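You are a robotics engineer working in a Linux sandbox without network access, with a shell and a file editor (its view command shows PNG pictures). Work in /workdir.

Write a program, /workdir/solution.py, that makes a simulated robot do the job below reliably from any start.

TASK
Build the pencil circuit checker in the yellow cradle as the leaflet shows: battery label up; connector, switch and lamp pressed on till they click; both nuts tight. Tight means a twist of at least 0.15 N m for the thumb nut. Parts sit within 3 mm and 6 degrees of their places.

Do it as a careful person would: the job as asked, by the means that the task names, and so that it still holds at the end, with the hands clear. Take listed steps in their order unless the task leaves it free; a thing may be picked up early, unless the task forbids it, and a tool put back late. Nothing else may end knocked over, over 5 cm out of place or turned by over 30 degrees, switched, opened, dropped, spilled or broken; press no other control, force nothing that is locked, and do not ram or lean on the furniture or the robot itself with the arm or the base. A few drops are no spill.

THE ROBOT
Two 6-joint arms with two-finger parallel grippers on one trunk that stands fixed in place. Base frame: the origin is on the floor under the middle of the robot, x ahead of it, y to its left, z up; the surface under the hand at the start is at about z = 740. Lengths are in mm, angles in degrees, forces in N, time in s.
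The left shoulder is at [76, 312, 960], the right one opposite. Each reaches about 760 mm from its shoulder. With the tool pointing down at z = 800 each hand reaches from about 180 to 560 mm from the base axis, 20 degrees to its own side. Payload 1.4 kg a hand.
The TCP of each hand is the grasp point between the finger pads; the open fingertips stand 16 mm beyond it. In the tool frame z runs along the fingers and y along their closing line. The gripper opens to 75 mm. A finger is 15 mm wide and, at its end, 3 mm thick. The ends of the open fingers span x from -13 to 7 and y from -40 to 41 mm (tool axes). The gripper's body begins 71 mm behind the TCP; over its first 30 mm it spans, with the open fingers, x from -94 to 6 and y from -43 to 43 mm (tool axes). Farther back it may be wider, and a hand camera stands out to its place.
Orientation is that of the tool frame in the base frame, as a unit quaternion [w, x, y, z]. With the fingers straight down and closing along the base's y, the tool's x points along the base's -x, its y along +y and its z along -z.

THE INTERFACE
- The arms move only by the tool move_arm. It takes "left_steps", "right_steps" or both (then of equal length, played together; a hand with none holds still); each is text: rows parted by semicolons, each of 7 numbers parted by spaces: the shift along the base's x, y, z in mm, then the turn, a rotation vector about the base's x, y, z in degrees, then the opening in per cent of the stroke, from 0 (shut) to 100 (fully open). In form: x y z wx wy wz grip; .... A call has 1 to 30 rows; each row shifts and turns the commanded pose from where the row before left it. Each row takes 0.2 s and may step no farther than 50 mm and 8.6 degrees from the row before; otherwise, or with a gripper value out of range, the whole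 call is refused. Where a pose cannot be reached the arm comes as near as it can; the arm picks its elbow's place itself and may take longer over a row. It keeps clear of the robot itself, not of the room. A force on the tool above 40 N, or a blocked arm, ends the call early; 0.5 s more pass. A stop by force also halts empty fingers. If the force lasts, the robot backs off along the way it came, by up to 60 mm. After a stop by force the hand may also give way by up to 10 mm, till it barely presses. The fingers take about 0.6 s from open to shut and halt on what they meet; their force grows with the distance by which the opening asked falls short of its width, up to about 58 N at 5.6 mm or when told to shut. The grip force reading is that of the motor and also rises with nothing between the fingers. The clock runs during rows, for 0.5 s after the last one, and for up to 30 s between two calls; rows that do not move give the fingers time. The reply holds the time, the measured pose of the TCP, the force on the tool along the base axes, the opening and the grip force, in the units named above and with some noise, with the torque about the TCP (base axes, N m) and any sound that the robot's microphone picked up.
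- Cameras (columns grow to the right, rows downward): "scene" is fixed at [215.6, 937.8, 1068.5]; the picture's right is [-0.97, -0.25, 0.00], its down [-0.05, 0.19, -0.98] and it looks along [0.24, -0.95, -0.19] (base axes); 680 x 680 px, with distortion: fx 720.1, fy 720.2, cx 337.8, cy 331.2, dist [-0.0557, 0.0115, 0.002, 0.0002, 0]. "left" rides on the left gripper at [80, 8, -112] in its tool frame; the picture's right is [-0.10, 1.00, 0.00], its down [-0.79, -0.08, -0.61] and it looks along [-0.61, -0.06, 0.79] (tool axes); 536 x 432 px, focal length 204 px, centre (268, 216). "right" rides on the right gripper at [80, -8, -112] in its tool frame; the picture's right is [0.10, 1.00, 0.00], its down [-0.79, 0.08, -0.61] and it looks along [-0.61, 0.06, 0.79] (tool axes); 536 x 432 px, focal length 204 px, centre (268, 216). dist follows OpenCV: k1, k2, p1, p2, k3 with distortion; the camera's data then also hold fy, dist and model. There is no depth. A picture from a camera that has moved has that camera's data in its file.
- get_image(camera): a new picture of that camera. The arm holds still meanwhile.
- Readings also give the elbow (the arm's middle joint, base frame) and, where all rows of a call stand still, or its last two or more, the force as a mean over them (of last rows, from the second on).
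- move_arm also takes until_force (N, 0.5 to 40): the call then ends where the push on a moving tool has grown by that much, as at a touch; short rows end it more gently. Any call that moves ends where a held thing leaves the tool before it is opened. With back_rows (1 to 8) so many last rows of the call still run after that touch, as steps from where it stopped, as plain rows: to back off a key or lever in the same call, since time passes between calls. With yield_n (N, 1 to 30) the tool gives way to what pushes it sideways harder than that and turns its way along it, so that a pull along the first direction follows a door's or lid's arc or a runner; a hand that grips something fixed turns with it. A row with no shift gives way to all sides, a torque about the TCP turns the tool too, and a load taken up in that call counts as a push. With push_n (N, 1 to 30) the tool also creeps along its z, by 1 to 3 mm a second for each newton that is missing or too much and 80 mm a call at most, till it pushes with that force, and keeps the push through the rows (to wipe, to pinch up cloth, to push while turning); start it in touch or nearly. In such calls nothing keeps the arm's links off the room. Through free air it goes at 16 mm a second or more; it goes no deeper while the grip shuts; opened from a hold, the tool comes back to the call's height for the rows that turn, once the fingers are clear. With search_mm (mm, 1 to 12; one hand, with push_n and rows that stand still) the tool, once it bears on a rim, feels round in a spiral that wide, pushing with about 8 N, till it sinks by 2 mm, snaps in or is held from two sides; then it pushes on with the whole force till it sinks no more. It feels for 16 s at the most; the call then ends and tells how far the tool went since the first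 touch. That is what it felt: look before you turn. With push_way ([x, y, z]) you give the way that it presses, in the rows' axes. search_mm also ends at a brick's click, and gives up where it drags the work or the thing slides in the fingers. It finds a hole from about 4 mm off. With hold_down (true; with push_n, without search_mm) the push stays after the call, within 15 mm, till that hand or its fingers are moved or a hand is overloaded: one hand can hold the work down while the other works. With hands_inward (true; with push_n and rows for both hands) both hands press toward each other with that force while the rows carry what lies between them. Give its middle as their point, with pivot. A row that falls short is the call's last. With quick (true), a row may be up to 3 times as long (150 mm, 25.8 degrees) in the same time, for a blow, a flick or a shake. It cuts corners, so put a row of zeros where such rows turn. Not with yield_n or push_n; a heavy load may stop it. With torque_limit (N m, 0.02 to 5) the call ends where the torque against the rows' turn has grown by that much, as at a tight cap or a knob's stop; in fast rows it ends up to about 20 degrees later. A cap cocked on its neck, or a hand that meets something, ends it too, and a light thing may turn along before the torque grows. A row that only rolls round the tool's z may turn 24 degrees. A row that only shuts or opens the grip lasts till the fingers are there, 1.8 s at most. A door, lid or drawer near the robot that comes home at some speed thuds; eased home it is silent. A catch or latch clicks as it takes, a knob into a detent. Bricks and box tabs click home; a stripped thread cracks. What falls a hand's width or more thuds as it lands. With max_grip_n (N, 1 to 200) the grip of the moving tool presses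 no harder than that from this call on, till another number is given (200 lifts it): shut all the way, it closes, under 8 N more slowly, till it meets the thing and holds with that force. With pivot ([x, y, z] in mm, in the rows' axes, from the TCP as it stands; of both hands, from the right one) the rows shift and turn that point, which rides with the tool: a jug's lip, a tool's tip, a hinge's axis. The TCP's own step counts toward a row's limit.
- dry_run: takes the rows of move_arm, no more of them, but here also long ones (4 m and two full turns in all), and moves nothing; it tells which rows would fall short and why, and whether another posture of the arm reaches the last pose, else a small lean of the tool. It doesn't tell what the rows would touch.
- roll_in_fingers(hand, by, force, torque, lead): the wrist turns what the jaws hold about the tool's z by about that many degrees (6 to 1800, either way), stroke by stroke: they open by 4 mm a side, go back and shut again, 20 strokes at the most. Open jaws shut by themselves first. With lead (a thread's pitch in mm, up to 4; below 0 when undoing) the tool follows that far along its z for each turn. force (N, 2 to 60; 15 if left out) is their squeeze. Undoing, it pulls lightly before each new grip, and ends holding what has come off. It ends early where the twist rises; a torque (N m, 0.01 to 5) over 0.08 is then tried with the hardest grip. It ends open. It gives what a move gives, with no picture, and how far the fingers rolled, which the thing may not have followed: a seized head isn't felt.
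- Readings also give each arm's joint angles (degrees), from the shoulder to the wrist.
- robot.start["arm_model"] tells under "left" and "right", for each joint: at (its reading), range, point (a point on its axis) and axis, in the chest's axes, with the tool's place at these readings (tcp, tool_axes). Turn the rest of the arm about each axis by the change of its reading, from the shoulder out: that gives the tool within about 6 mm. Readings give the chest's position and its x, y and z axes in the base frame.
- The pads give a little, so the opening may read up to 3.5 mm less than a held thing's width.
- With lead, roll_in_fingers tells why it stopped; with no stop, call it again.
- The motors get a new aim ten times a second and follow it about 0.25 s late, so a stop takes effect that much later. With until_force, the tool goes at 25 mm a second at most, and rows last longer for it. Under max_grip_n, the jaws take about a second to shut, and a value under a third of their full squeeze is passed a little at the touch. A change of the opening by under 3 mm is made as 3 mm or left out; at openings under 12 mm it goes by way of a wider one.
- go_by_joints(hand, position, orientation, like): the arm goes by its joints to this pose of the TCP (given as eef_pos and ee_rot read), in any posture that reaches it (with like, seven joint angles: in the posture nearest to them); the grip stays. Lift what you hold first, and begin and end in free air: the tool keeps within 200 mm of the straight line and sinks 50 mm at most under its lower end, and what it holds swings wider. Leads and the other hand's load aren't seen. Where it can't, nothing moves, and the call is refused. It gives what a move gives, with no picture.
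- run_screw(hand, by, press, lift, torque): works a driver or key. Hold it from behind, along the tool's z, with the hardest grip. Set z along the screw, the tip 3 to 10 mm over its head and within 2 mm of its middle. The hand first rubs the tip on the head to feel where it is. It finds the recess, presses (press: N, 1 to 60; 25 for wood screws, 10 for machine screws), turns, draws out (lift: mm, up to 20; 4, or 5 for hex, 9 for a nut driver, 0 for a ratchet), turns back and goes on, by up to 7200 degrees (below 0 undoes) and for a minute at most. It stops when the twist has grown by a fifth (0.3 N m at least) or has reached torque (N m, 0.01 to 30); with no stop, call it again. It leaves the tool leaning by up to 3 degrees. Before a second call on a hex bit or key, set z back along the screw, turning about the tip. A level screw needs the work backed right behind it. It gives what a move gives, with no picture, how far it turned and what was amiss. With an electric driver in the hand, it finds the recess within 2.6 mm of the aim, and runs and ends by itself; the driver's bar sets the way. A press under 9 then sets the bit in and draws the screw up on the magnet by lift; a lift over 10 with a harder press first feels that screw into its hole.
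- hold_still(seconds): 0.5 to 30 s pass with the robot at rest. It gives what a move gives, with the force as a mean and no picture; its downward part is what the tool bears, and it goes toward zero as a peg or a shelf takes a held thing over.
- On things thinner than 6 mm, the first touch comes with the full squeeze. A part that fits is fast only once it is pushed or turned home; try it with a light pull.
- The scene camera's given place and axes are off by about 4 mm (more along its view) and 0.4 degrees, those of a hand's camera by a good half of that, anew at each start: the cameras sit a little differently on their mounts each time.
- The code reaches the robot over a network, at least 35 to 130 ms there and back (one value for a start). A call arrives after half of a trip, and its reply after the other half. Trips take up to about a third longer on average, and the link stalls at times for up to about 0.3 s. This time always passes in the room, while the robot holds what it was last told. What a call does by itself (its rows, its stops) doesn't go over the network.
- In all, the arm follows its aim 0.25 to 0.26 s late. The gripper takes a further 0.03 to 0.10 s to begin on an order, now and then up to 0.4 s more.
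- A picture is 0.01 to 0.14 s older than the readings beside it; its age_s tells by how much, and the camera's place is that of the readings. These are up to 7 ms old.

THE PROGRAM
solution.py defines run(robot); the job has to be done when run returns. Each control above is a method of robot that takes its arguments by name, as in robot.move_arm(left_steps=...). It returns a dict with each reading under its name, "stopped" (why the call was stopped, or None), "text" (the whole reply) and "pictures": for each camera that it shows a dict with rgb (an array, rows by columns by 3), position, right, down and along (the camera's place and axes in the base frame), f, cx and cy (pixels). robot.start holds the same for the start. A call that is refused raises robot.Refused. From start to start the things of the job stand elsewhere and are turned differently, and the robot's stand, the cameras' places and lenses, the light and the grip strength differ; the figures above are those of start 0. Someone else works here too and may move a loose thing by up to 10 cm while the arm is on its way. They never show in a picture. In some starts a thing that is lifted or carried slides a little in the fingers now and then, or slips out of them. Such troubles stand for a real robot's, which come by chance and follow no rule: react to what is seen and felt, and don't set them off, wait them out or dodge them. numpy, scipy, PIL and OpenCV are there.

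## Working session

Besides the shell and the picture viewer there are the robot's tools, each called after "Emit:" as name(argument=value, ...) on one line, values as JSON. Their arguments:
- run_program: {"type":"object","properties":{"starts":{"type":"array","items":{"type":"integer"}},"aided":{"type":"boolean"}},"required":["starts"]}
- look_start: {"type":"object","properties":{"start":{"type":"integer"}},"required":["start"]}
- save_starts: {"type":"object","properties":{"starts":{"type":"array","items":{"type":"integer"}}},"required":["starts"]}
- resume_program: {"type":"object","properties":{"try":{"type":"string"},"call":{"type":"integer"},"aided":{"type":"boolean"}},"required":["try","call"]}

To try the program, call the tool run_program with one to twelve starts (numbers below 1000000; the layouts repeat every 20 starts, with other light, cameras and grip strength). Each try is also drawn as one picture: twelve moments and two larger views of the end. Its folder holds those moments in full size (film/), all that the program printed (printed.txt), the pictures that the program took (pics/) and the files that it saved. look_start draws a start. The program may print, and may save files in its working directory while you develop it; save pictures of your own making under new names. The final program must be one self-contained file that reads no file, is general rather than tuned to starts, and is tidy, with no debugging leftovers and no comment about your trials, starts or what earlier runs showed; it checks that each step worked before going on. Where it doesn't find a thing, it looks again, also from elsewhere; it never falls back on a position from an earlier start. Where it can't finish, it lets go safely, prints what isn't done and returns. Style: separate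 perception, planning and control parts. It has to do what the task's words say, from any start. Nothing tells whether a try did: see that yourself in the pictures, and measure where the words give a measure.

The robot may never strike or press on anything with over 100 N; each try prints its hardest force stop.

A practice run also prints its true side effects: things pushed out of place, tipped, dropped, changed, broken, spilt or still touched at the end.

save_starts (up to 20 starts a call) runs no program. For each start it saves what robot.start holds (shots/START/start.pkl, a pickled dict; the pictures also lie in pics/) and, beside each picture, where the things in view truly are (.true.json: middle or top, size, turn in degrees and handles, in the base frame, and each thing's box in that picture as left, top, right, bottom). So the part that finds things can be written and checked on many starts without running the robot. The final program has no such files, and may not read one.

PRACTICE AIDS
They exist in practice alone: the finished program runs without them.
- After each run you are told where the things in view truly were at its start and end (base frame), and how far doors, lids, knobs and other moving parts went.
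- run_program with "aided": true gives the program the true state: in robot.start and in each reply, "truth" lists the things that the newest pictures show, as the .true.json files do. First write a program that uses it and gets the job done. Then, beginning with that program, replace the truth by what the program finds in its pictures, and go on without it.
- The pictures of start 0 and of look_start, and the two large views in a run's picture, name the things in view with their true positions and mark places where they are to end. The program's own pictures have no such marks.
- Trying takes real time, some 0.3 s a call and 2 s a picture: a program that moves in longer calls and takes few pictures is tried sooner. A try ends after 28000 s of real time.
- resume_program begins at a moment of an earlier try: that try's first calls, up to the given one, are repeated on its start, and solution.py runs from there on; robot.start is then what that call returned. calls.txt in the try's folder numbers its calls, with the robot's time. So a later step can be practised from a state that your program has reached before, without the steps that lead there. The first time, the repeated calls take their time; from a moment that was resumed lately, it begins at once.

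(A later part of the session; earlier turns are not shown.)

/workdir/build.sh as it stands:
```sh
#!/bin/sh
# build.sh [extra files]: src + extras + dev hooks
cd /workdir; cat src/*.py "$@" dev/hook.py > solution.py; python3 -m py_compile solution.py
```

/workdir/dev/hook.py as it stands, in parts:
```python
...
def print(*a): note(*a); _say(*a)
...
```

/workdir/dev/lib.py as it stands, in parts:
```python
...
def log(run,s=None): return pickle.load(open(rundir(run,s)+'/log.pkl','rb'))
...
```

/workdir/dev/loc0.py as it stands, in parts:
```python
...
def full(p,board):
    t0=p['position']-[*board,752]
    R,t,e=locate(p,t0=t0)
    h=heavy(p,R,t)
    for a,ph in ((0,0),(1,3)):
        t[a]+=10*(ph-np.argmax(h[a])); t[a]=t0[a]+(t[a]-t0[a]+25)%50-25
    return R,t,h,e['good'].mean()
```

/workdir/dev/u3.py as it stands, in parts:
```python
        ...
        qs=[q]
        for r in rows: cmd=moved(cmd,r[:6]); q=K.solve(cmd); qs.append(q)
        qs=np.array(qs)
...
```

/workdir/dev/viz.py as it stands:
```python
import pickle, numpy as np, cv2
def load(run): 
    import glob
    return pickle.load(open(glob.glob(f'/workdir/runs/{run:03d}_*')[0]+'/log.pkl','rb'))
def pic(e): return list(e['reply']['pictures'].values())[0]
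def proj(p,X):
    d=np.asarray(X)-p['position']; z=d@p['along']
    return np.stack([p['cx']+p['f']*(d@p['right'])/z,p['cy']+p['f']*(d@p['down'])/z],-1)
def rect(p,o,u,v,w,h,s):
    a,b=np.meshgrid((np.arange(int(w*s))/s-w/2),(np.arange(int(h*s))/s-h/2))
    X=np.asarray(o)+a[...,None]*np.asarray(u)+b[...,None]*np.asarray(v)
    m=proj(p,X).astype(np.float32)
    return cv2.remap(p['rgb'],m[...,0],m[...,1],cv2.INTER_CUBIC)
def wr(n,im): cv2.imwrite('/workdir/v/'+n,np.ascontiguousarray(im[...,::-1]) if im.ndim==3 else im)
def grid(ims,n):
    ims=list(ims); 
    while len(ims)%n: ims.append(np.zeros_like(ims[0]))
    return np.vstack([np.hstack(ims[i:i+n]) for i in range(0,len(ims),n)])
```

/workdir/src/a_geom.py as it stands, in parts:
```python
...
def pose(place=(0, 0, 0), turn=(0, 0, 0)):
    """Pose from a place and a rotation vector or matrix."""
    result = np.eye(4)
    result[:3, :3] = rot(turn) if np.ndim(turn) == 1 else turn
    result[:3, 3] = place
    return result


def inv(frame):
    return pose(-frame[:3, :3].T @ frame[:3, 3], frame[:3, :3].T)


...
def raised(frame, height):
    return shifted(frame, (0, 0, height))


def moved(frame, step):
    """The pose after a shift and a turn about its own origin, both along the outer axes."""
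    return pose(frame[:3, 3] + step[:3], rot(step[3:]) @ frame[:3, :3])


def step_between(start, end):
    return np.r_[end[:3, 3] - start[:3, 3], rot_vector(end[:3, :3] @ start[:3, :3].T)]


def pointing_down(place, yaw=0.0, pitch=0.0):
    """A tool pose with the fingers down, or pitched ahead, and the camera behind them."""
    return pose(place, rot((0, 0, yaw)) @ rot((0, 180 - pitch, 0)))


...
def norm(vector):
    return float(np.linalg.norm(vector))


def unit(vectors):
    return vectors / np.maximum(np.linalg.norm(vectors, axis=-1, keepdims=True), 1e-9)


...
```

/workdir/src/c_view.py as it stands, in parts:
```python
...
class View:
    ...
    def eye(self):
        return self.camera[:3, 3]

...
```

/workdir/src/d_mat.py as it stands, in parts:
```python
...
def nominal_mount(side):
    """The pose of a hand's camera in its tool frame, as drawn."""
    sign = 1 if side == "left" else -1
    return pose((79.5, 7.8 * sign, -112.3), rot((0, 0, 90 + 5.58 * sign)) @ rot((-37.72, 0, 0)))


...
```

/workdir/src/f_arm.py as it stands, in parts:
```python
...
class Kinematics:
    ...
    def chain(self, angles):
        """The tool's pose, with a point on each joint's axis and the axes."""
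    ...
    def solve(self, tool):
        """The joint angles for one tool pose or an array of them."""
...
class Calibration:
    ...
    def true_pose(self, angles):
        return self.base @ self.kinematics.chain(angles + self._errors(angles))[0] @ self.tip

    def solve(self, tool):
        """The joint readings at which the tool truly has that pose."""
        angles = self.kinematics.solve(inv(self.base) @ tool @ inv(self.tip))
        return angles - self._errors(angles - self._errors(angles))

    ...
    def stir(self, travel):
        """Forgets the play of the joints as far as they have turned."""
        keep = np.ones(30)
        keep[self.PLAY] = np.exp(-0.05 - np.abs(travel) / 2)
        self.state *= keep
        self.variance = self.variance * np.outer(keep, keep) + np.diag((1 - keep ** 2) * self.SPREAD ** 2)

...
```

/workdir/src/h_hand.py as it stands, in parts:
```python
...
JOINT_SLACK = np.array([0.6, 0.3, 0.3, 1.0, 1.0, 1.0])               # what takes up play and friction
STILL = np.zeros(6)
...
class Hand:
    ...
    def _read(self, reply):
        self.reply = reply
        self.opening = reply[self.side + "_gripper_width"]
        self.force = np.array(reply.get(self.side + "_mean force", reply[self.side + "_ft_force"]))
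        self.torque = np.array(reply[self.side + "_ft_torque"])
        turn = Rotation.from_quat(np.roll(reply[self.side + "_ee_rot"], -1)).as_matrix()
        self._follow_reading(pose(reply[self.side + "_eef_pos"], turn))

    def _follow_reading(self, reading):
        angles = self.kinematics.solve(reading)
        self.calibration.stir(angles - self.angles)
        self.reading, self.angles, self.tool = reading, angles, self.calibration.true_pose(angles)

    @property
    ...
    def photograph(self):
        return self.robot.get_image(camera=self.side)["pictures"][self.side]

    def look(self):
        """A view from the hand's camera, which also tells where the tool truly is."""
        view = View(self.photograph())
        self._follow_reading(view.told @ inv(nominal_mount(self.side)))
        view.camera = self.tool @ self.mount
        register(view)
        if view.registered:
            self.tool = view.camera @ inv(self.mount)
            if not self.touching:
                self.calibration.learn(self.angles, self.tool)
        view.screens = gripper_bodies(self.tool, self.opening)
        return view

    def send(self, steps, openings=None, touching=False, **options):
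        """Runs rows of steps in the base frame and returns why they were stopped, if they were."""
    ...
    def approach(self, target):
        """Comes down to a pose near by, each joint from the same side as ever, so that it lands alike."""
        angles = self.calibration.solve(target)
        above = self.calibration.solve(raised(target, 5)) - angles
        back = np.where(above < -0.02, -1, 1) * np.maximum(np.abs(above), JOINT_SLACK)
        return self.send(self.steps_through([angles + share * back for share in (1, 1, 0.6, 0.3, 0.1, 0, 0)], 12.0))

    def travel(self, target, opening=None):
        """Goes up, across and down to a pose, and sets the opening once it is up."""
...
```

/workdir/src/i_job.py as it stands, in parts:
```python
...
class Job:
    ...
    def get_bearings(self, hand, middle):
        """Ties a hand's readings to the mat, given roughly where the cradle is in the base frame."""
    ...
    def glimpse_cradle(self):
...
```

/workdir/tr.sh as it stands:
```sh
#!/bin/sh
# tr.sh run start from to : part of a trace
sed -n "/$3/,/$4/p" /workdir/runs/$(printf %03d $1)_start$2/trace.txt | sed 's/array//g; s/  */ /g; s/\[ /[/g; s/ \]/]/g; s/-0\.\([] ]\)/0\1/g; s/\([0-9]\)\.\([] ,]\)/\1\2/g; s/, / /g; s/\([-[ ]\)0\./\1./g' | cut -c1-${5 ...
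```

View /workdir/v/u3.png

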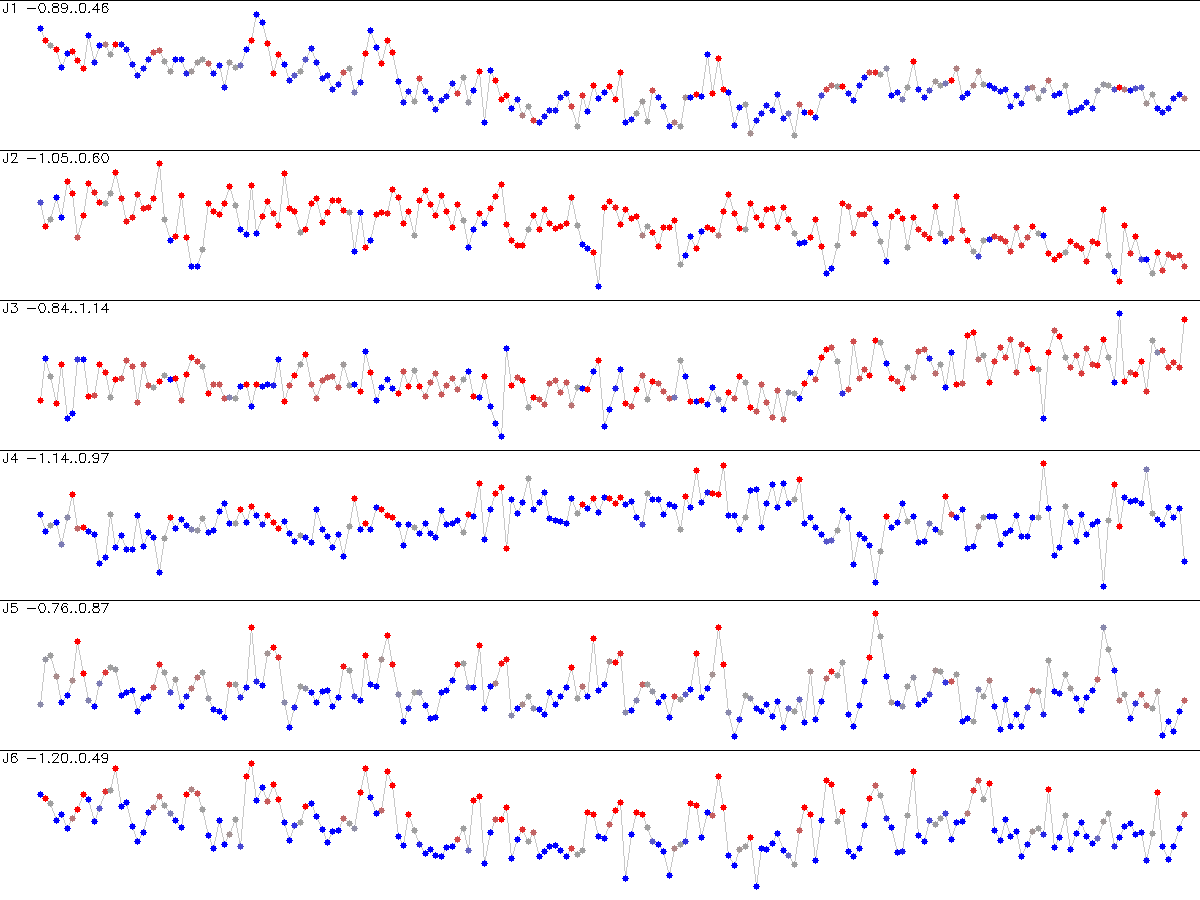

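```bash
cd /workdir && python3 - <<'E'
s=open('src/h_hand.py').read()
s=s.replace('''        self._follow_reading(pose(reply[self.side + "_eef_pos"], turn))

    def _follow_reading(self, reading):
        angles = self.kinematics.solve(reading)
        self.calibration.stir(angles - self.angles)
        self.reading, self.angles, self.tool = reading, angles, self.calibration.true_pose(angles)
''','''        self.reading = pose(reply[self.side + "_eef_pos"], turn)
        angles = self.kinematics.solve(self.reading)
        self.calibration.stir(angles - self.angles)
        self.angles, self.tool = angles, self.calibration.true_pose(angles)
''')
s=s.replace('''        return self.robot.get_image(camera=self.side)["pictures"][self.side]
''','''        self._read(self.robot.get_image(camera=self.side))
        return self.reply["pictures"][self.side]
''')
s=s.replace('''        self._follow_reading(view.told @ inv(nominal_mount(self.side)))
''','')
open('src/h_hand.py','w').write(s)
E
cat > dev/exp_nudge.py <<'E'

def run(robot):
    job=Job(robot); hand=job.hands[1]
    job.get_bearings(hand,job.glimpse_cradle())
    T=pointing_down((-20,0,70),0,0)
    hand.travel(T,30); hand.look(); hand.approach(T); hand.look()
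    q0=hand.angles.copy(); r0=hand.reading; t0=hand.tool; OUT=[]
    def rec(tag,c,pic=True):
        r=step_between(r0,hand.reading)[:3]
        if pic: hand.look()
        OUT.append((tag,c,r,step_between(r0,hand.reading)[:3],hand.angles-q0,step_between(t0,hand.tool),hand.force))
    for i in range(4): hand.send([STILL]*5); rec('still',0)
    _,P,A=hand.kinematics.chain(q0)
    j1=np.r_[np.radians(np.cross(A[0],r0[:3,3]-P[0])),A[0]]; j1=j1/norm(j1[:3])
    rad=np.r_[unit((r0[:3,3]-P[0])*(1,1,0)),0,0,0]
    for tag,d in (('j1',j1),('rad',rad),('z',np.eye(6)[2])):
        c=0
        for sg in [1]*10+[-1]*16+[1]*6:
            c+=sg*.4; hand.send([d*sg*.4]); rec(tag,c)
    import pickle; pickle.dump((j1,rad,OUT),open('nudge.pkl','wb'))
E
./build.sh dev/exp_nudge.py
```

```text
(no output)
```

Emit:
run_program(starts=[10,5], aided=true)

```text
start 10: the program crashed; ended at 5 s after 3 calls; force stops 0; side effects: none; picture: runs/011_start10/film.png
truly, at the start (base frame, mm): kit battery middle [424.0, 360.0, 761.0], turned -90.0 degrees; probe pencil middle [373.0, 280.0, 769.0], turned -3.0 degrees; probe pencil middle [373.0, 230.0, 769.0], turned -3.0 degrees; clamp bar middle [436.0, 9.0, 756.0], turned 41.0 degrees; clamp bar middle [277.0, 5.0, 756.0], turned -67.0 degrees; battery connector middle [325.0, 360.0, 759.0], turned -90.0 degrees; thumb nut middle [432.0, 167.0, 759.0], turned -175.0 degrees; thumb nut middle [334.0, -63.0, 759.0], turned 75.0 degrees; plug-in switch middle [237.0, -154.0, 765.0], turned -87.0 degrees; plug-in lamp middle [256.0, -190.0, 767.0], turned -45.0 degrees; checker cradle middle [353.0, 105.0, 773.0], turned -90.0 degrees; green work board middle [375.0, 105.0, 755.0], turned -90.0 degrees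; circuit checker leaflet middle [669.0, 36.0, 873.0], turned -94.0 degrees; pink wiping cloth middle [526.0, 608.0, 766.0], its own corners [[561.0, 520.0, 753.0], [549.0, 591.0, 745.0], [491.0, 731.0, 786.0], [564.0, 549.0, 777.0]], 24% lying open; grey school sock middle [346.0, 664.0, 748.0], its own corners (two of the hem, then the upper outer ends) [[381.0, 805.0, 749.0], [280.0, 670.0, 749.0], [356.0, 512.0, 750.0], [405.0, 540.0, 751.0]], the middle of its top edge [351.0, 692.0, 745.0], 100% lying open; grey school sock middle [262.0, 664.0, 748.0], its own corners (two of the hem, then the upper outer ends) [[297.0, 805.0, 749.0], [196.0, 670.0, 749.0], [272.0, 512.0, 750.0], [321.0, 540.0, 751.0]], the middle of its top edge [267.0, 692.0, 745.0], 100% lying open
truly, at the end (base frame, mm): kit battery middle [424.0, 360.0, 761.0], turned -90.0 degrees; probe pencil middle [373.0, 280.0, 769.0], turned -3.0 degrees; probe pencil middle [373.0, 230.0, 769.0], turned -3.0 degrees; clamp bar middle [436.0, 9.0, 756.0], turned 41.0 degrees; clamp bar middle [277.0, 5.0, 756.0], turned -67.0 degrees; battery connector middle [325.0, 360.0, 759.0], turned -90.0 degrees; thumb nut middle [432.0, 167.0, 759.0], turned -175.0 degrees; thumb nut middle [334.0, -63.0, 759.0], turned 75.0 degrees; plug-in switch middle [237.0, -154.0, 765.0], turned -87.0 degrees; plug-in lamp middle [256.0, -190.0, 767.0], turned -45.0 degrees; checker cradle middle [353.0, 105.0, 773.0], turned -90.0 degrees; green work board middle [375.0, 105.0, 755.0], turned -90.0 degrees; grey school sock middle [262.0, 664.0, 748.0], its own corners (two of the hem, then the upper outer ends) [[297.0, 805.0, 749.0], [196.0, 670.0, 749.0], [272.0, 512.0, 750.0], [321.0, 540.0, 751.0]], the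 middle of its top edge [267.0, 692.0, 745.0], 100% lying open; grey school sock middle [346.0, 664.0, 748.0], its own corners (two of the hem, then the upper outer ends) [[381.0, 805.0, 749.0], [280.0, 670.0, 749.0], [356.0, 512.0, 750.0], [405.0, 540.0, 751.0]], the middle of its top edge [351.0, 692.0, 745.0], 100% lying open; sock tray middle [300.0, 663.0, 746.0], turned -90.0 degrees; circuit checker leaflet middle [669.0, 36.0, 873.0], turned -94.0 degrees
Traceback (most recent call last):
  File "solution.py", line 1688, in run
    try: _run(_Robot(robot))
         ~~~~^^^^^^^^^^^^^^^
  File "solution.py", line 1638, in run
    job.get_bearings(hand,job.glimpse_cradle())
    ~~~~~~~~~~~~~~~~^^^^^^^^^^^^^^^^^^^^^^^^^^^
  File "solution.py", line 1398, in get_bearings
    shots = [(hand.photograph(), hand.opening)]
              ~~~~~~~~~~~~~~~^^
  File "solution.py", line 1242, in photograph
    self._read(self.robot.get_image(camera=self.side))
    ~~~~~~~~~~^^^^^^^^^^^^^^^^^^^^^^^^^^^^^^^^^^^^^^^^
  File "solution.py", line 1225, in _read
    self.opening = reply[self.side + "_gripper_width"]
                   ~~~~~^^^^^^^^^^^^^^^^^^^^^^^^^^^^^^
KeyError: 'right_gripper_width'

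start 5: the program crashed; ended at 6 s after 3 calls; force stops 0; side effects: none; picture: runs/011_start5/film.png
truly, at the start (base frame, mm): kit battery middle [424.0, 260.0, 761.0], turned -90.0 degrees; probe pencil middle [373.0, 180.0, 769.0], turned 0.0 degrees; probe pencil middle [373.0, 130.0, 769.0], turned 0.0 degrees; clamp bar middle [446.0, -95.0, 756.0], turned -102.0 degrees; clamp bar middle [451.0, 148.0, 756.0], turned 179.0 degrees; battery connector middle [325.0, 260.0, 759.0], turned -90.0 degrees; thumb nut middle [279.0, -108.0, 759.0], turned 6.0 degrees; thumb nut middle [310.0, -160.0, 759.0], turned 90.0 degrees; plug-in switch middle [288.0, -283.0, 765.0], turned -1.0 degrees; plug-in lamp middle [490.0, -293.0, 767.0], turned -32.0 degrees; checker cradle middle [353.0, 5.0, 773.0], turned -90.0 degrees; green work board middle [375.0, 5.0, 755.0], turned -90.0 degrees; circuit checker leaflet middle [681.0, -16.0, 873.0], turned -95.0 degrees
truly, at the end (base frame, mm): kit battery middle [424.0, 260.0, 761.0], turned -90.0 degrees; probe pencil middle [373.0, 180.0, 769.0], turned 0.0 degrees; probe pencil middle [373.0, 130.0, 769.0], turned 0.0 degrees; clamp bar middle [446.0, -95.0, 756.0], turned -102.0 degrees; clamp bar middle [451.0, 148.0, 756.0], turned 179.0 degrees; battery connector middle [325.0, 260.0, 759.0], turned -90.0 degrees; thumb nut middle [279.0, -108.0, 759.0], turned 6.0 degrees; thumb nut middle [310.0, -160.0, 759.0], turned 90.0 degrees; plug-in switch middle [288.0, -283.0, 765.0], turned -1.0 degrees; plug-in lamp middle [490.0, -293.0, 767.0], turned -32.0 degrees; checker cradle middle [353.0, 5.0, 773.0], turned -90.0 degrees; green work board middle [375.0, 5.0, 755.0], turned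 -90.0 degrees; grey school sock middle [262.0, 564.0, 748.0], its own corners (two of the hem, then the upper outer ends) [[297.0, 705.0, 749.0], [196.0, 570.0, 749.0], [272.0, 412.0, 750.0], [321.0, 440.0, 751.0]], the middle of its top edge [267.0, 592.0, 745.0], 100% lying open; sock tray middle [300.0, 563.0, 746.0], turned -90.0 degrees; grey school sock middle [346.0, 564.0, 748.0], its own corners (two of the hem, then the upper outer ends) [[381.0, 705.0, 749.0], [280.0, 570.0, 749.0], [356.0, 412.0, 750.0], [405.0, 440.0, 751.0]], the middle of its top edge [351.0, 592.0, 745.0], 100% lying open; pink wiping cloth middle [526.0, 508.0, 766.0], its own corners [[561.0, 420.0, 753.0], [549.0, 491.0, 745.0], [491.0, 631.0, 786.0], [564.0, 449.0, 777.0]], 24% lying open
Traceback (most recent call last):
  File "solution.py", line 1688, in run
    try: _run(_Robot(robot))
         ~~~~^^^^^^^^^^^^^^^
  File "solution.py", line 1638, in run
    job.get_bearings(hand,job.glimpse_cradle())
    ~~~~~~~~~~~~~~~~^^^^^^^^^^^^^^^^^^^^^^^^^^^
  File "solution.py", line 1398, in get_bearings
    shots = [(hand.photograph(), hand.opening)]
              ~~~~~~~~~~~~~~~^^
  File "solution.py", line 1242, in photograph
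    self._read(self.robot.get_image(camera=self.side))
    ~~~~~~~~~~^^^^^^^^^^^^^^^^^^^^^^^^^^^^^^^^^^^^^^^^
  File "solution.py", line 1225, in _read
    self.opening = reply[self.side + "_gripper_width"]
                   ~~~~~^^^^^^^^^^^^^^^^^^^^^^^^^^^^^^
KeyError: 'right_gripper_width'
```

```bash
cd /workdir && python3 - <<'E'
s=open('src/h_hand.py').read()
s=s.replace('''        self._read(self.robot.get_image(camera=self.side))
        return self.reply["pictures"][self.side]
''','''        return self.robot.get_image(camera=self.side)["pictures"][self.side]
''')
open('src/h_hand.py','w').write(s)
s=open('dev/exp_nudge.py').read()
s=s.replace("if pic: hand.look()","v=hand.look()").replace("r,step_between(r0,hand.reading)[:3],hand.angles","r,step_between(r0,v.told@inv(nominal_mount('right')))[:3],hand.angles")
open('dev/exp_nudge.py','w').write(s)
E
./build.sh dev/exp_nudge.py
```

```text
(no output)
```

Emit:
run_program(starts=[19], aided=true)

```text
start 19: the program ran to its end; ended at 115 s after 209 calls; force stops 0; side effects: none; picture: runs/012_start19/film.png
truly, at the start (base frame, mm): kit battery middle [424.0, 210.0, 761.0], turned -90.0 degrees; probe pencil middle [373.0, 130.0, 769.0], turned -4.0 degrees; probe pencil middle [373.0, 80.0, 769.0], turned -4.0 degrees; clamp bar middle [250.0, -178.0, 756.0], turned -11.0 degrees; clamp bar middle [507.0, -166.0, 756.0], turned -123.0 degrees; battery connector middle [325.0, 210.0, 759.0], turned -90.0 degrees; thumb nut middle [494.0, 51.0, 759.0], turned -80.0 degrees; thumb nut middle [327.0, -207.0, 759.0], turned 47.0 degrees; plug-in switch middle [276.0, -363.0, 765.0], turned 100.0 degrees; plug-in lamp middle [266.0, -270.0, 767.0], turned 10.0 degrees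; checker cradle middle [353.0, -45.0, 773.0], turned -90.0 degrees; green work board middle [375.0, -45.0, 755.0], turned -90.0 degrees; circuit checker leaflet middle [688.0, -63.0, 873.0], turned -101.0 degrees
truly, at the end (base frame, mm): kit battery middle [424.0, 210.0, 761.0], turned -90.0 degrees; probe pencil middle [373.0, 130.0, 769.0], turned -4.0 degrees; probe pencil middle [373.0, 80.0, 769.0], turned -4.0 degrees; clamp bar middle [250.0, -178.0, 756.0], turned -11.0 degrees; clamp bar middle [507.0, -166.0, 756.0], turned -123.0 degrees; battery connector middle [325.0, 210.0, 759.0], turned -90.0 degrees; thumb nut middle [494.0, 51.0, 759.0], turned -80.0 degrees; thumb nut middle [327.0, -207.0, 759.0], turned 47.0 degrees; plug-in switch middle [276.0, -363.0, 765.0], turned 100.0 degrees; plug-in lamp middle [266.0, -270.0, 767.0], turned 10.0 degrees; checker cradle middle [353.0, -45.0, 773.0], turned -90.0 degrees; green work board middle [375.0, -45.0, 755.0], turned -90.0 degrees; grey school sock middle [262.0, 514.0, 748.0], its own corners (two of the hem, then the upper outer ends) [[297.0, 655.0, 749.0], [196.0, 520.0, 749.0], [272.0, 362.0, 750.0], [321.0, 390.0, 751.0]], the middle of its top edge [267.0, 542.0, 745.0], 100% lying open; sock tray middle [300.0, 513.0, 746.0], turned -90.0 degrees; grey school sock middle [346.0, 514.0, 748.0], its own corners (two of the hem, then the upper outer ends) [[381.0, 655.0, 749.0], [280.0, 520.0, 749.0], [356.0, 362.0, 750.0], [405.0, 390.0, 751.0]], the middle of its top edge [351.0, 542.0, 745.0], 100% lying open; circuit checker leaflet middle [688.0, -63.0, 873.0], turned -101.0 degrees
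```

```bash
cd /workdir && cat > dev/plot.py <<'E'
import numpy as np,cv2
COL=[(0,0,0),(255,0,0),(0,160,0),(0,0,255),(200,0,200),(0,170,170),(200,130,0)]
def plot(name,panels,w=1200,h=220):
    im=np.full((h*len(panels),w,3),255,np.uint8)
    for j,(title,Y) in enumerate(panels):
        Y=np.array(Y,float); Y=Y[:,None] if Y.ndim==1 else Y
        lo,hi=np.nanmin(Y),np.nanmax(Y); hi+=1e-6
        st=10**np.floor(np.log10((hi-lo)/2)); st*=5 if (hi-lo)/st>15 else 2 if (hi-lo)/st>8 else 1
        f=lambda y:h*j+h-8-(y-lo)/(hi-lo)*(h-24)
        for g in np.arange(np.ceil(lo/st),hi/st)*st: cv2.line(im,(40,int(f(g))),(w,int(f(g))),(225,225,225)); cv2.putText(im,'%g'%round(g,4),(2,int(f(g))+4),0,.38,(90,90,90))
        for k,y in enumerate(Y.T):
            P=np.c_[45+np.arange(len(y))*(w-50)/len(y),f(y)]; P=P[np.isfinite(y)].astype(int)
            cv2.polylines(im,[P],False,COL[k%7],1,cv2.LINE_AA)
            for p in P: cv2.circle(im,tuple(map(int,p)),2,COL[k%7],-1)
        cv2.putText(im,title,(60,h*j+13),0,.45,(0,0,0)); cv2.line(im,(0,h*j),(w,h*j),(0,0,0))
    cv2.imwrite('/workdir/v/'+name+'.png',im[...,::-1])
E
python3 - <<'E'
import pickle,sys; sys.path.insert(0,'dev'); from plot import *
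j1,rad,O=pickle.load(open('runs/012_start19/nudge.pkl','rb'))
P=[]
for tag,d in (('j1',j1[:3]),('rad',rad[:3]),('z',np.eye(3)[2])):
    P.append((tag+' cmd(k) read(r) picread(g) true(b)',[[c*(t==tag),r@d,r2@d,T[:3]@d] for t,c,r,r2,q,T,F in O]))
P.append(('joints',[o[4] for o in O]))
plot('nudge',P)
E
```

```text
(no output)
```

View /workdir/v/nudge.png

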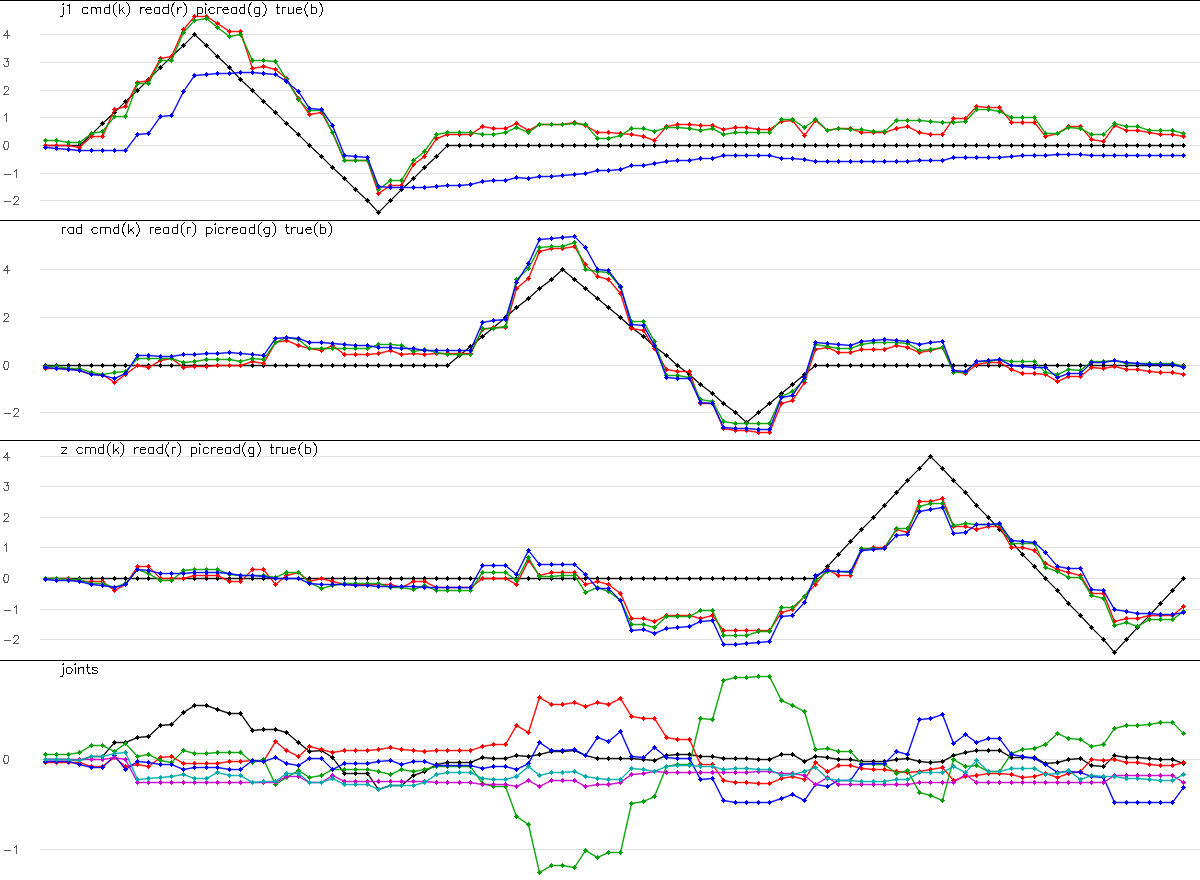

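```bash
cd /workdir && cat > dev/exp_prof.py <<'E'

def run(robot):
    job=Job(robot); hand=job.hands[1]
    job.get_bearings(hand,job.glimpse_cradle())
    T=pointing_down((-20,0,70),0,0)
    hand.travel(T,30); hand.look()
    K=hand.kinematics; q0=hand.angles.copy(); r0=hand.reading; rng=np.random.default_rng(0)
    above=K.solve(raised(r0,5))-q0; back=np.where(above<-.02,-1,1)*np.maximum(np.abs(above),JOINT_SLACK)
    PR={'old':(1,1,.6,.3,.1,0,0),'two':(1,1,.5,0,0),'one':(1,1,0,0),'four':(1,1,.75,.5,.25,0,0),'slow':(1,1,.9,.8,.7,.6,.5,.4,.3,.2,.1,0,0),
        'dither':(1,-.7,.55,-.45,.35,-.25,.18,-.12,0,0),'long':(2,2,1.6,1.2,.8,.4,0,0),'half':(.5,.5,0,0),'fast':(2,2,0,0)}
    OUT={}; cmd=r0
    for name,shares in PR.items():
        for i in range(12):
            tgt=moved(r0,np.r_[rng.uniform(-1,1,3),rng.uniform(-.3,.3,3)]*(i>=4)); q=K.solve(tgt); steps=[]
            for sh in shares:
                nxt=K.chain(q+sh*back)[0]; steps.append(step_between(cmd,nxt)); cmd=nxt
            hand.send(steps)
            OUT.setdefault(name,[]).append(np.r_[step_between(tgt,hand.reading),hand.angles-q])
    import pickle; pickle.dump(OUT,open('prof.pkl','wb'))
    for k,o in OUT.items(): o=np.array(o); print(k,o[:,:3].mean(0),'same',o[:4,:3].std(0),'var',o[4:,:3].std(0),'q',o[:,6:].std(0))
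E
./build.sh dev/exp_prof.py
```

```text
(no output)
```

Emit:
run_program(starts=[19], aided=true)

```text
start 19: the program ran to its end; ended at 226 s after 115 calls; force stops 0; side effects: none; picture: runs/013_start19/film.png
truly, at the start (base frame, mm): kit battery middle [424.0, 210.0, 761.0], turned -90.0 degrees; probe pencil middle [373.0, 130.0, 769.0], turned -4.0 degrees; probe pencil middle [373.0, 80.0, 769.0], turned -4.0 degrees; clamp bar middle [250.0, -178.0, 756.0], turned -11.0 degrees; clamp bar middle [507.0, -166.0, 756.0], turned -123.0 degrees; battery connector middle [325.0, 210.0, 759.0], turned -90.0 degrees; thumb nut middle [494.0, 51.0, 759.0], turned -80.0 degrees; thumb nut middle [327.0, -207.0, 759.0], turned 47.0 degrees; plug-in switch middle [276.0, -363.0, 765.0], turned 100.0 degrees; plug-in lamp middle [266.0, -270.0, 767.0], turned 10.0 degrees; checker cradle middle [353.0, -45.0, 773.0], turned -90.0 degrees; green work board middle [375.0, -45.0, 755.0], turned -90.0 degrees; circuit checker leaflet middle [688.0, -63.0, 873.0], turned -101.0 degrees
truly, at the end (base frame, mm): kit battery middle [424.0, 210.0, 761.0], turned -90.0 degrees; probe pencil middle [373.0, 130.0, 769.0], turned -4.0 degrees; probe pencil middle [373.0, 80.0, 769.0], turned -4.0 degrees; clamp bar middle [250.0, -178.0, 756.0], turned -11.0 degrees; clamp bar middle [507.0, -166.0, 756.0], turned -123.0 degrees; battery connector middle [325.0, 210.0, 759.0], turned -90.0 degrees; thumb nut middle [494.0, 51.0, 759.0], turned -80.0 degrees; thumb nut middle [327.0, -207.0, 759.0], turned 47.0 degrees; plug-in switch middle [276.0, -363.0, 765.0], turned 100.0 degrees; plug-in lamp middle [266.0, -270.0, 767.0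], turned 10.0 degrees; checker cradle middle [353.0, -45.0, 773.0], turned -90.0 degrees; green work board middle [375.0, -45.0, 755.0], turned -90.0 degrees; grey school sock middle [262.0, 514.0, 748.0], its own corners (two of the hem, then the upper outer ends) [[297.0, 655.0, 749.0], [196.0, 520.0, 749.0], [272.0, 362.0, 750.0], [321.0, 390.0, 751.0]], the middle of its top edge [267.0, 542.0, 745.0], 100% lying open; sock tray middle [300.0, 513.0, 746.0], turned -90.0 degrees; grey school sock middle [346.0, 514.0, 748.0], its own corners (two of the hem, then the upper outer ends) [[381.0, 655.0, 749.0], [280.0, 520.0, 749.0], [356.0, 362.0, 750.0], [405.0, 390.0, 751.0]], the middle of its top edge [351.0, 542.0, 745.0], 100% lying open; circuit checker leaflet middle [688.0, -63.0, 873.0], turned -101.0 degrees
old [-0.14  1.17  0.74] same [0.37 0.23 0.23] var [0.33 0.18 0.41] q [0.05 0.15 0.24 0.23 0.09 0.13]
two [-0.06  1.01  0.69] same [0.2  0.31 0.31] var [0.2  0.24 0.37] q [0.06 0.11 0.17 0.18 0.11 0.13]
one [-0.08  0.85  0.37] same [0.45 0.44 0.62] var [0.43 0.16 0.57] q [0.07 0.11 0.23 0.23 0.11 0.16]
four [0.19 1.41 1.04] same [0.43 0.27 0.17] var [0.19 0.38 0.46] q [0.08 0.12 0.21 0.19 0.08 0.15]
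slow [-1.31  3.88 -1.29] same [0.11 0.23 0.69] var [0.53 0.86 0.95] q [0.16 0.1  0.39 0.55 0.11 0.15]
dither [-2.06  7.06 -4.41] same [0.08 0.48 0.07] var [0.36 0.49 0.21] q [0.05 0.09 0.17 0.11 0.09 0.11]
long [-1.08  8.44 -2.97] same [0.22 0.11 0.19] var [0.33 0.23 0.19] q [0.05 0.13 0.21 0.17 0.09 0.11]
half [-1.02  8.81 -3.56] same [0.2  0.15 0.15] var [0.4  0.37 0.71] q [0.06 0.13 0.2  0.2  0.1  0.16]
fast [-0.66  8.72 -2.8 ] same [0.51 0.23 0.44] var [0.37 0.27 0.24] q [0.04 0.1  0.19 0.15 0.11 0.09]
```

```bash
cd /workdir && cat > dev/u4.py <<'E'
exec(open('/workdir/dev/lib.py').read())
from plot import plot
def rd(rep,side):
    return pose(rep[side+'_eef_pos'],Rotation.from_quat(np.roll(rep[side+'_ee_rot'],-1)).as_matrix())
L=[e for e in log(13,19) if e['kind']=='move'][-108:]
R=[np.array([[float(x) for x in r.split()] for r in e['kw']['right_steps'].split(';')]) for e in L]
r0=rd(L[0]['reply'],'right'); Y=np.array([step_between(r0,rd(e['reply'],'right')) for e in L])
for q in (1e-3,.01,.05,.1,.2,.25,.5):
    C=np.cumsum([(np.round(r[:,:6]/q)*q).sum(0) for r in R],0); print(q,(Y-C).std(0))
for q in (np.degrees(1e-3),np.degrees(1e-2),np.degrees(1e-4)):
    C=np.cumsum([(np.round(r[:,:6]/q)*q).sum(0) for r in R],0); print(q,(Y-C).std(0)[3:])
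C=np.cumsum([r[:,:6].sum(0) for r in R],0)
plot('u4',[('pos',(Y-C)[:,:3]),('rot',(Y-C)[:,3:])]); print(R[50],R[62])
E
python3 dev/u4.py
```

```text
0.001 [0.81 3.45 2.11 0.32 0.19 0.2 ]
0.01 [0.81 3.45 2.12 0.21 0.16 0.15]
0.05 [0.63 4.85 2.4  0.36 0.35 0.43]
0.1 [0.37 0.32 0.58 0.93 2.26 1.76]
0.2 [4.24 9.89 5.23 5.04 1.26 3.99]
0.25 [8.82 8.77 3.04 5.3  1.47 3.11]
0.5 [ 4.07  4.14  6.6   6.08  7.12 11.21]
0.057295779513082325 [1.03 0.6  1.43]
0.5729577951308232 [ 6.82 10.04 11.27]
0.005729577951308232 [0.29 0.16 0.17]
[[-1.2   1.31  4.59 -0.86 -0.54 -0.39 40.  ]
 [ 0.    0.    0.    0.    0.    0.   40.  ]
 [ 0.12 -0.13 -0.46  0.09  0.06  0.04 40.  ]
 [ 0.12 -0.13 -0.46  0.09  0.05  0.04 40.  ]
 [ 0.12 -0.13 -0.46  0.09  0.05  0.04 40.  ]
 [ 0.12 -0.13 -0.46  0.09  0.05  0.04 40.  ]
 [ 0.12 -0.13 -0.46  0.09  0.05  0.04 40.  ]
 [ 0.12 -0.13 -0.46  0.09  0.05  0.04 40.  ]
 [ 0.12 -0.13 -0.46  0.09  0.05  0.04 40.  ]
 [ 0.12 -0.13 -0.46  0.09  0.05  0.04 40.  ]
 [ 0.12 -0.13 -0.46  0.09  0.05  0.04 40.  ]
 [ 0.12 -0.13 -0.46  0.09  0.05  0.04 40.  ]
 [ 0.    0.    0.    0.    0.    0.   40.  ]] [[-1.2   1.31  4.59 -0.86 -0.54 -0.39 40.  ]
 [ 2.01 -2.25 -7.78  1.47  0.9   0.67 40.  ]
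 [-1.47  1.67  5.71 -1.08 -0.65 -0.49 40.  ]
 [ 1.18 -1.33 -4.58  0.86  0.53  0.39 40.  ]
 [-0.94  1.06  3.66 -0.69 -0.42 -0.31 40.  ]
 [ 0.71 -0.8  -2.75  0.52  0.32  0.23 40.  ]
 [-0.51  0.57  1.97 -0.37 -0.23 -0.17 40.  ]
 [ 0.35 -0.4  -1.37  0.26  0.16  0.12 40.  ]
 [-0.14  0.16  0.55 -0.1  -0.06 -0.05 40.  ]
 [ 0.    0.    0.    0.    0.    0.   40.  ]]
```

View /workdir/v/u4.png

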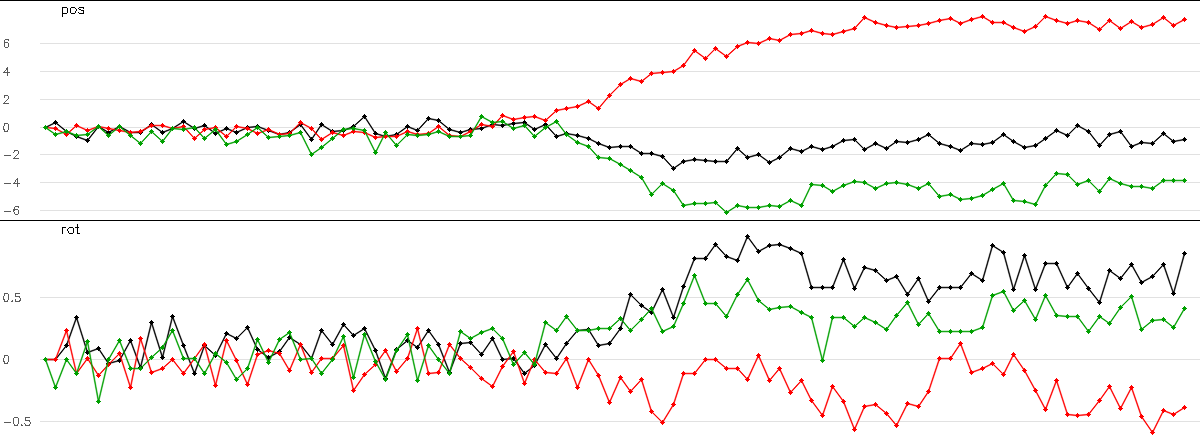

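```bash
cd /workdir && sed -i 's/for r in rows: cmd=moved(cmd,r\[:6\])/for r in rows: cmd=moved(cmd,np.r_[r[:3].round(1),r[3:6].round(2)])/' dev/u3.py && OMP_NUM_THREADS=1 python3 dev/u3.py >/dev/null
```

```text
(no output)
```

View /workdir/v/u3.png

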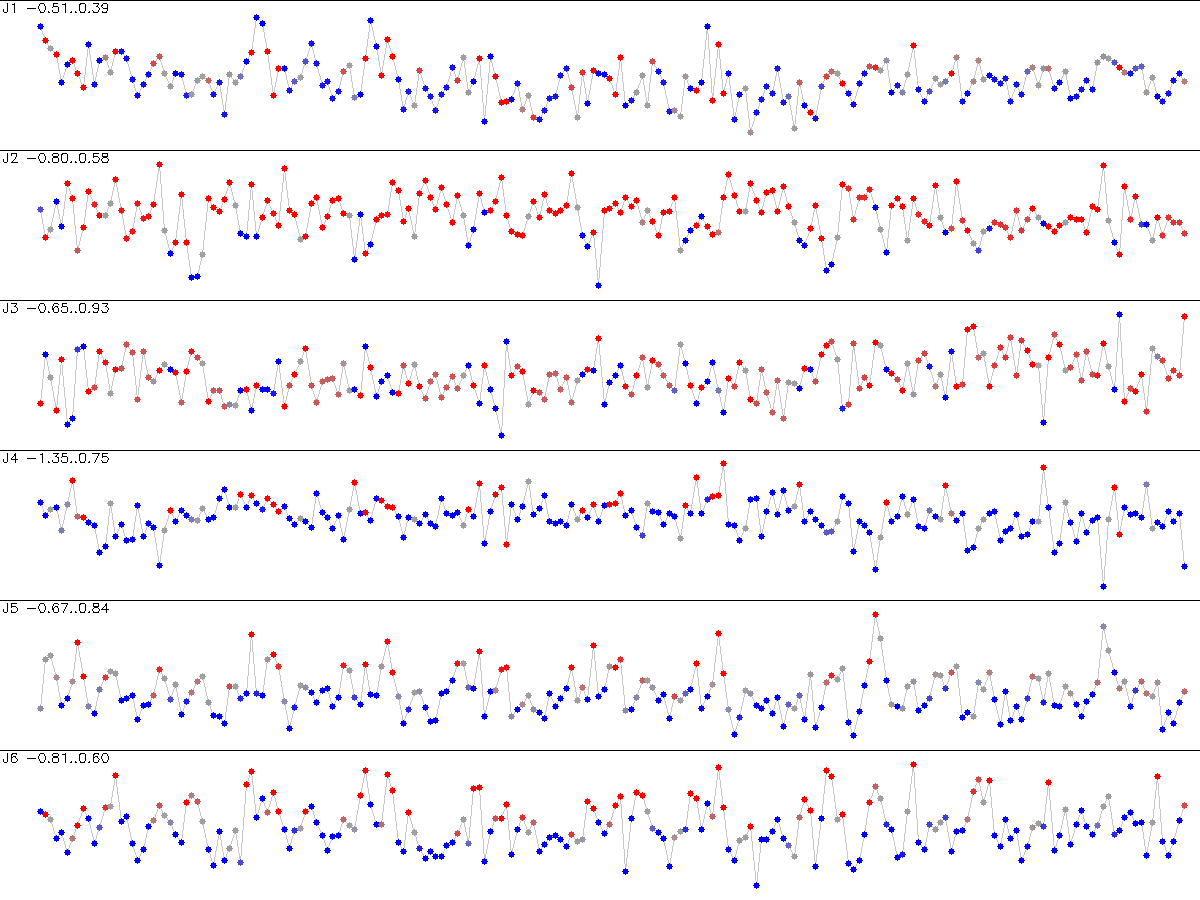

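```bash
cd /workdir && for s in 5 10 19; do ./tr.sh 10 $s "STEP battery" "XXXX" 110 | grep -E "STEP|lowered|FITTED|press" | sed 's/^ *//' | awk '{if($1=="STEP")printf "\n%s %s: ",$2,$3; else if($1=="lowered") printf "L%s %s %s] ",$2,$3,$4; else if($1=="press") printf "P%s:%s ",$2,$5; else {sub(/.*\[/,"F["); printf "%s",$0}}'; echo; done; ./tr.sh 10 5 "STEP far thumb" "STEP switch" 260 | grep roll_in
```

```text
battery : L[-1.88 .15 -1.13] L[-2.18 .28 -1.63] F[1.52 .03 0 0 0 -.03] .57
connector : L[.6 -1.26 .23] L[.1 -1.38 .17] L[.35 -.25 -.57] L[-.72 -.73 -1.46] L[-.92 -.95 .3] L[-.02 .06 -1.79] 
right pencil: L[2.88 -1.98 -.46] L[3.92 -.8 -2.58] F[-1.23 .78 0 0 0 -.02] .63
left pencil: L[-.25 -.81 -2.76] L[.15 -1.14 -2.49] F[-.04 .64 0 0 0 .23] .67
far clamp: L[-.65 -.2 -1.35] L[-.37 .12 -1.87] F[1.02 -.03 0 0 0 .37] .61
near clamp: L[-.5 -.88 .24] L[-.93 -1.01 -5.91] F[.19 -.5 0 0 0 -4.37] .52
far thumb: L[-.75 .51 -3.58] F[-.34 -.64 0 0 0 2.39] .60
near thumb: L[-.43 .12 -.6] F[.24 .86 0 0 0 1.16] .49
switch : L[-.75 -.5 -1.68] P4:-3.95 P8:-.83 P12:-.79 P16:-.62 P20:-.46 P24:-.42 P28:-.41 P32:-.32 F[.01 .42 0 0 0 -.13] .46
lamp : L[0 -.21 -2.1] P4:-4.09 P8:-.98 P12:-.94 P16:-.94 P20:-.84 P24:-.73 P28:-.68 P32:-.62 F[.64 .04 0 0 0 1.11] .53

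battery : L[-.28 -1.38 -.92] L[-.33 -1.19 -5.52] F[1.24 -.02 0 0 0 -.11] .44
connector : L[.5 -.37 -1.2] L[-.45 -.76 -.51] L[.29 -.79 -.83] L[-.35 -.57 -.33] L[-.17 -.4 -.11] L[-1.58 -.04 -.39] 
right pencil: L[.51 -.82 -.67] L[.62 -.66 -2.55] F[-.88 .59 0 0 0 -.07] .53
left pencil: L[.03 -.49 .91] L[.29 -.41 -2.22] F[-.17 .41 0 0 0 -.13] .55
far clamp: L[-.38 -.79 -.62] L[-.17 -1.04 -.23] F[.48 -.2 0 0 0 .11] .57
near clamp: L[-.66 -1.04 -.51] L[-.42 -.87 -5.95] F[.25 .21 0 0 0 -1.33] .23
far thumb: L[-.66 .47 -3.41] F[.04 .58 0 0 0 -1.44] .39
near thumb: L[.41 -.67 .48] F[-.28 .07 0 0 0 -.84] .45
switch : L[.05 -.66 -1.49] P4:-1.97 P8:-.69 P12:-.61 P16:-.53 P20:-.48 P24:-.42 P28:-.41 P32:-.4 F[.21 .59 0 0 0 1.02] .47
lamp : L[-.06 -.31 -1.6] P4:-4.4 P8:-.95 P12:-.83 P16:-.75 P20:-.7 P24:-.65 P28:-.63 P32:-.6 F[.48 -.28 0 0 0 .31] .58

battery : L[-.42 -.11 -1.47] L[-.43 -.06 -1.86] F[.46 .15 0 0 0 -.15] .54
connector : L[-.36 -.18 -.09] L[-1.03 .28 -.51] L[-.64 .23 -.56] L[-.25 .15 -.78] 
right pencil: L[.05 .07 .03] L[-.24 .3 -1.18] F[-.36 -.23 0 0 0 -.17] .58
left pencil: L[-1.64 .3 -1.78] L[-1.49 .1 -3.62] F[-.38 0 0 0 0 .01] .61
far clamp: L[-.54 -.19 -.27] L[-.51 -.16 -1.05] F[.5 .04 0 0 0 .14] .71
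near clamp: L[-.33 -.47 -.29] L[.05 .34 -.9] F[.29 .25 0 0 0 1.61] .68
far thumb: L[-.21 .05 .24] F[-.68 .41 0 0 0 -1.05] .60
near thumb: L[-1.17 .78 -2.65] F[-.17 .49 0 0 0 2.33] .48
switch : L[.09 .65 -2.03] P4:-3.84 P8:-.77 P12:-.56 P16:-.52 P20:-.49 P24:-.45 P28:-.44 P32:-.43 F[-.34 .27 0 0 0 1.58] .50
lamp : L[-.43 .42 -2.3] P4:-1.77 P8:-1.34 P12:-1.3 P16:-1.26 P20:-1.23 P24:-1.23 P28:-1.21 P32:-1.15 F[.29 .08 0 0 0 1.29] .58
 #361 t=626/1041 r roll_in_fingers [0 0 0 0 0 0] g0 {'hand': 'right' 'by': 1800 'lead': 1 'torque': .22} F [.68 .7 .27] T [.0 .02 .03] w 32.1 .1 {'fingers rolled': 875.0 'strokes': 8}
 #363 t=691/1142 r roll_in_fingers [0 0 0 0 0 0] g0 {'hand': 'right' 'by': 1800 'lead': 1 'torque': .22} F [-.87 -.82 -.21] T [.0 -.01 .02] w 35.4 .0 {'fingers rolled': 860.0 'strokes': 7}
 #365 t=745/1235 r roll_in_fingers [0 0 0 0 0 0] g0 {'hand': 'right' 'by': 1800 'lead': 1 'torque': .22} F [.25 .17 .13] T [.01 -.01 -.02] w .0 26.9 {'stopped': 'the grip shut on nothing' 'fingers rolled': 428.0 'strokes': 4}
 #367 t=747/1238 r roll_in_fingers [0 0 0 0 0 0] g0 {'hand': 'right' 'by': 1800 'lead': 1 'torque': .22} F [.12 .11 -.04] T [.0 -.01 -.01] w .0 26.6 {'stopped': 'the jaws are shut and hold nothing' 'fingers rolled': .0 'strokes': 0}
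 #396 t=853/1409 r roll_in_fingers [0 0 0 0 0 0] g0 {'hand': 'right' 'by': 1800 'lead': 1 'torque': .22} F [.46 .55 -.62] T [.02 .0 -.03] w 31.8 .1 {'fingers rolled': 1100.0 'strokes': 7}
 #398 t=931/1549 r roll_in_fingers [0 0 0 0 0 0] g0 {'hand': 'right' 'by': 1800 'lead': 1 'torque': .22} F [-.24 -.03 .18] T [.0 -.01 .0] w 52.0 .1 {'stopped': 'the twist at the wrist rose to the torque asked for' 'fingers rolled': 425.0 'strokes': 8}
 #400 t=965/1605 r roll_in_fingers [0 0 0 0 0 0] g0 {'hand': 'right' 'by': 1800 'lead': 1 'torque': .22} F [-1.34 -.99 -.15] T [.04 .02 .02] w 54.7 .1 {'stopped': 'the twist at the wrist rose to the torque asked for' 'fingers rolled': 202.0 'strokes': 4}
 #402 t=1022/1696 r roll_in_fingers [0 0 0 0 0 0] g0 {'hand': 'right' 'by': 1800 'lead': 1 'torque': .22} F [.44 .99 -.05] T [.0 .0 .01] w 52.2 .1 {'stopped': 'the twist at the wrist rose to the torque asked for' 'fingers rolled': 143.0 'strokes': 6}
```

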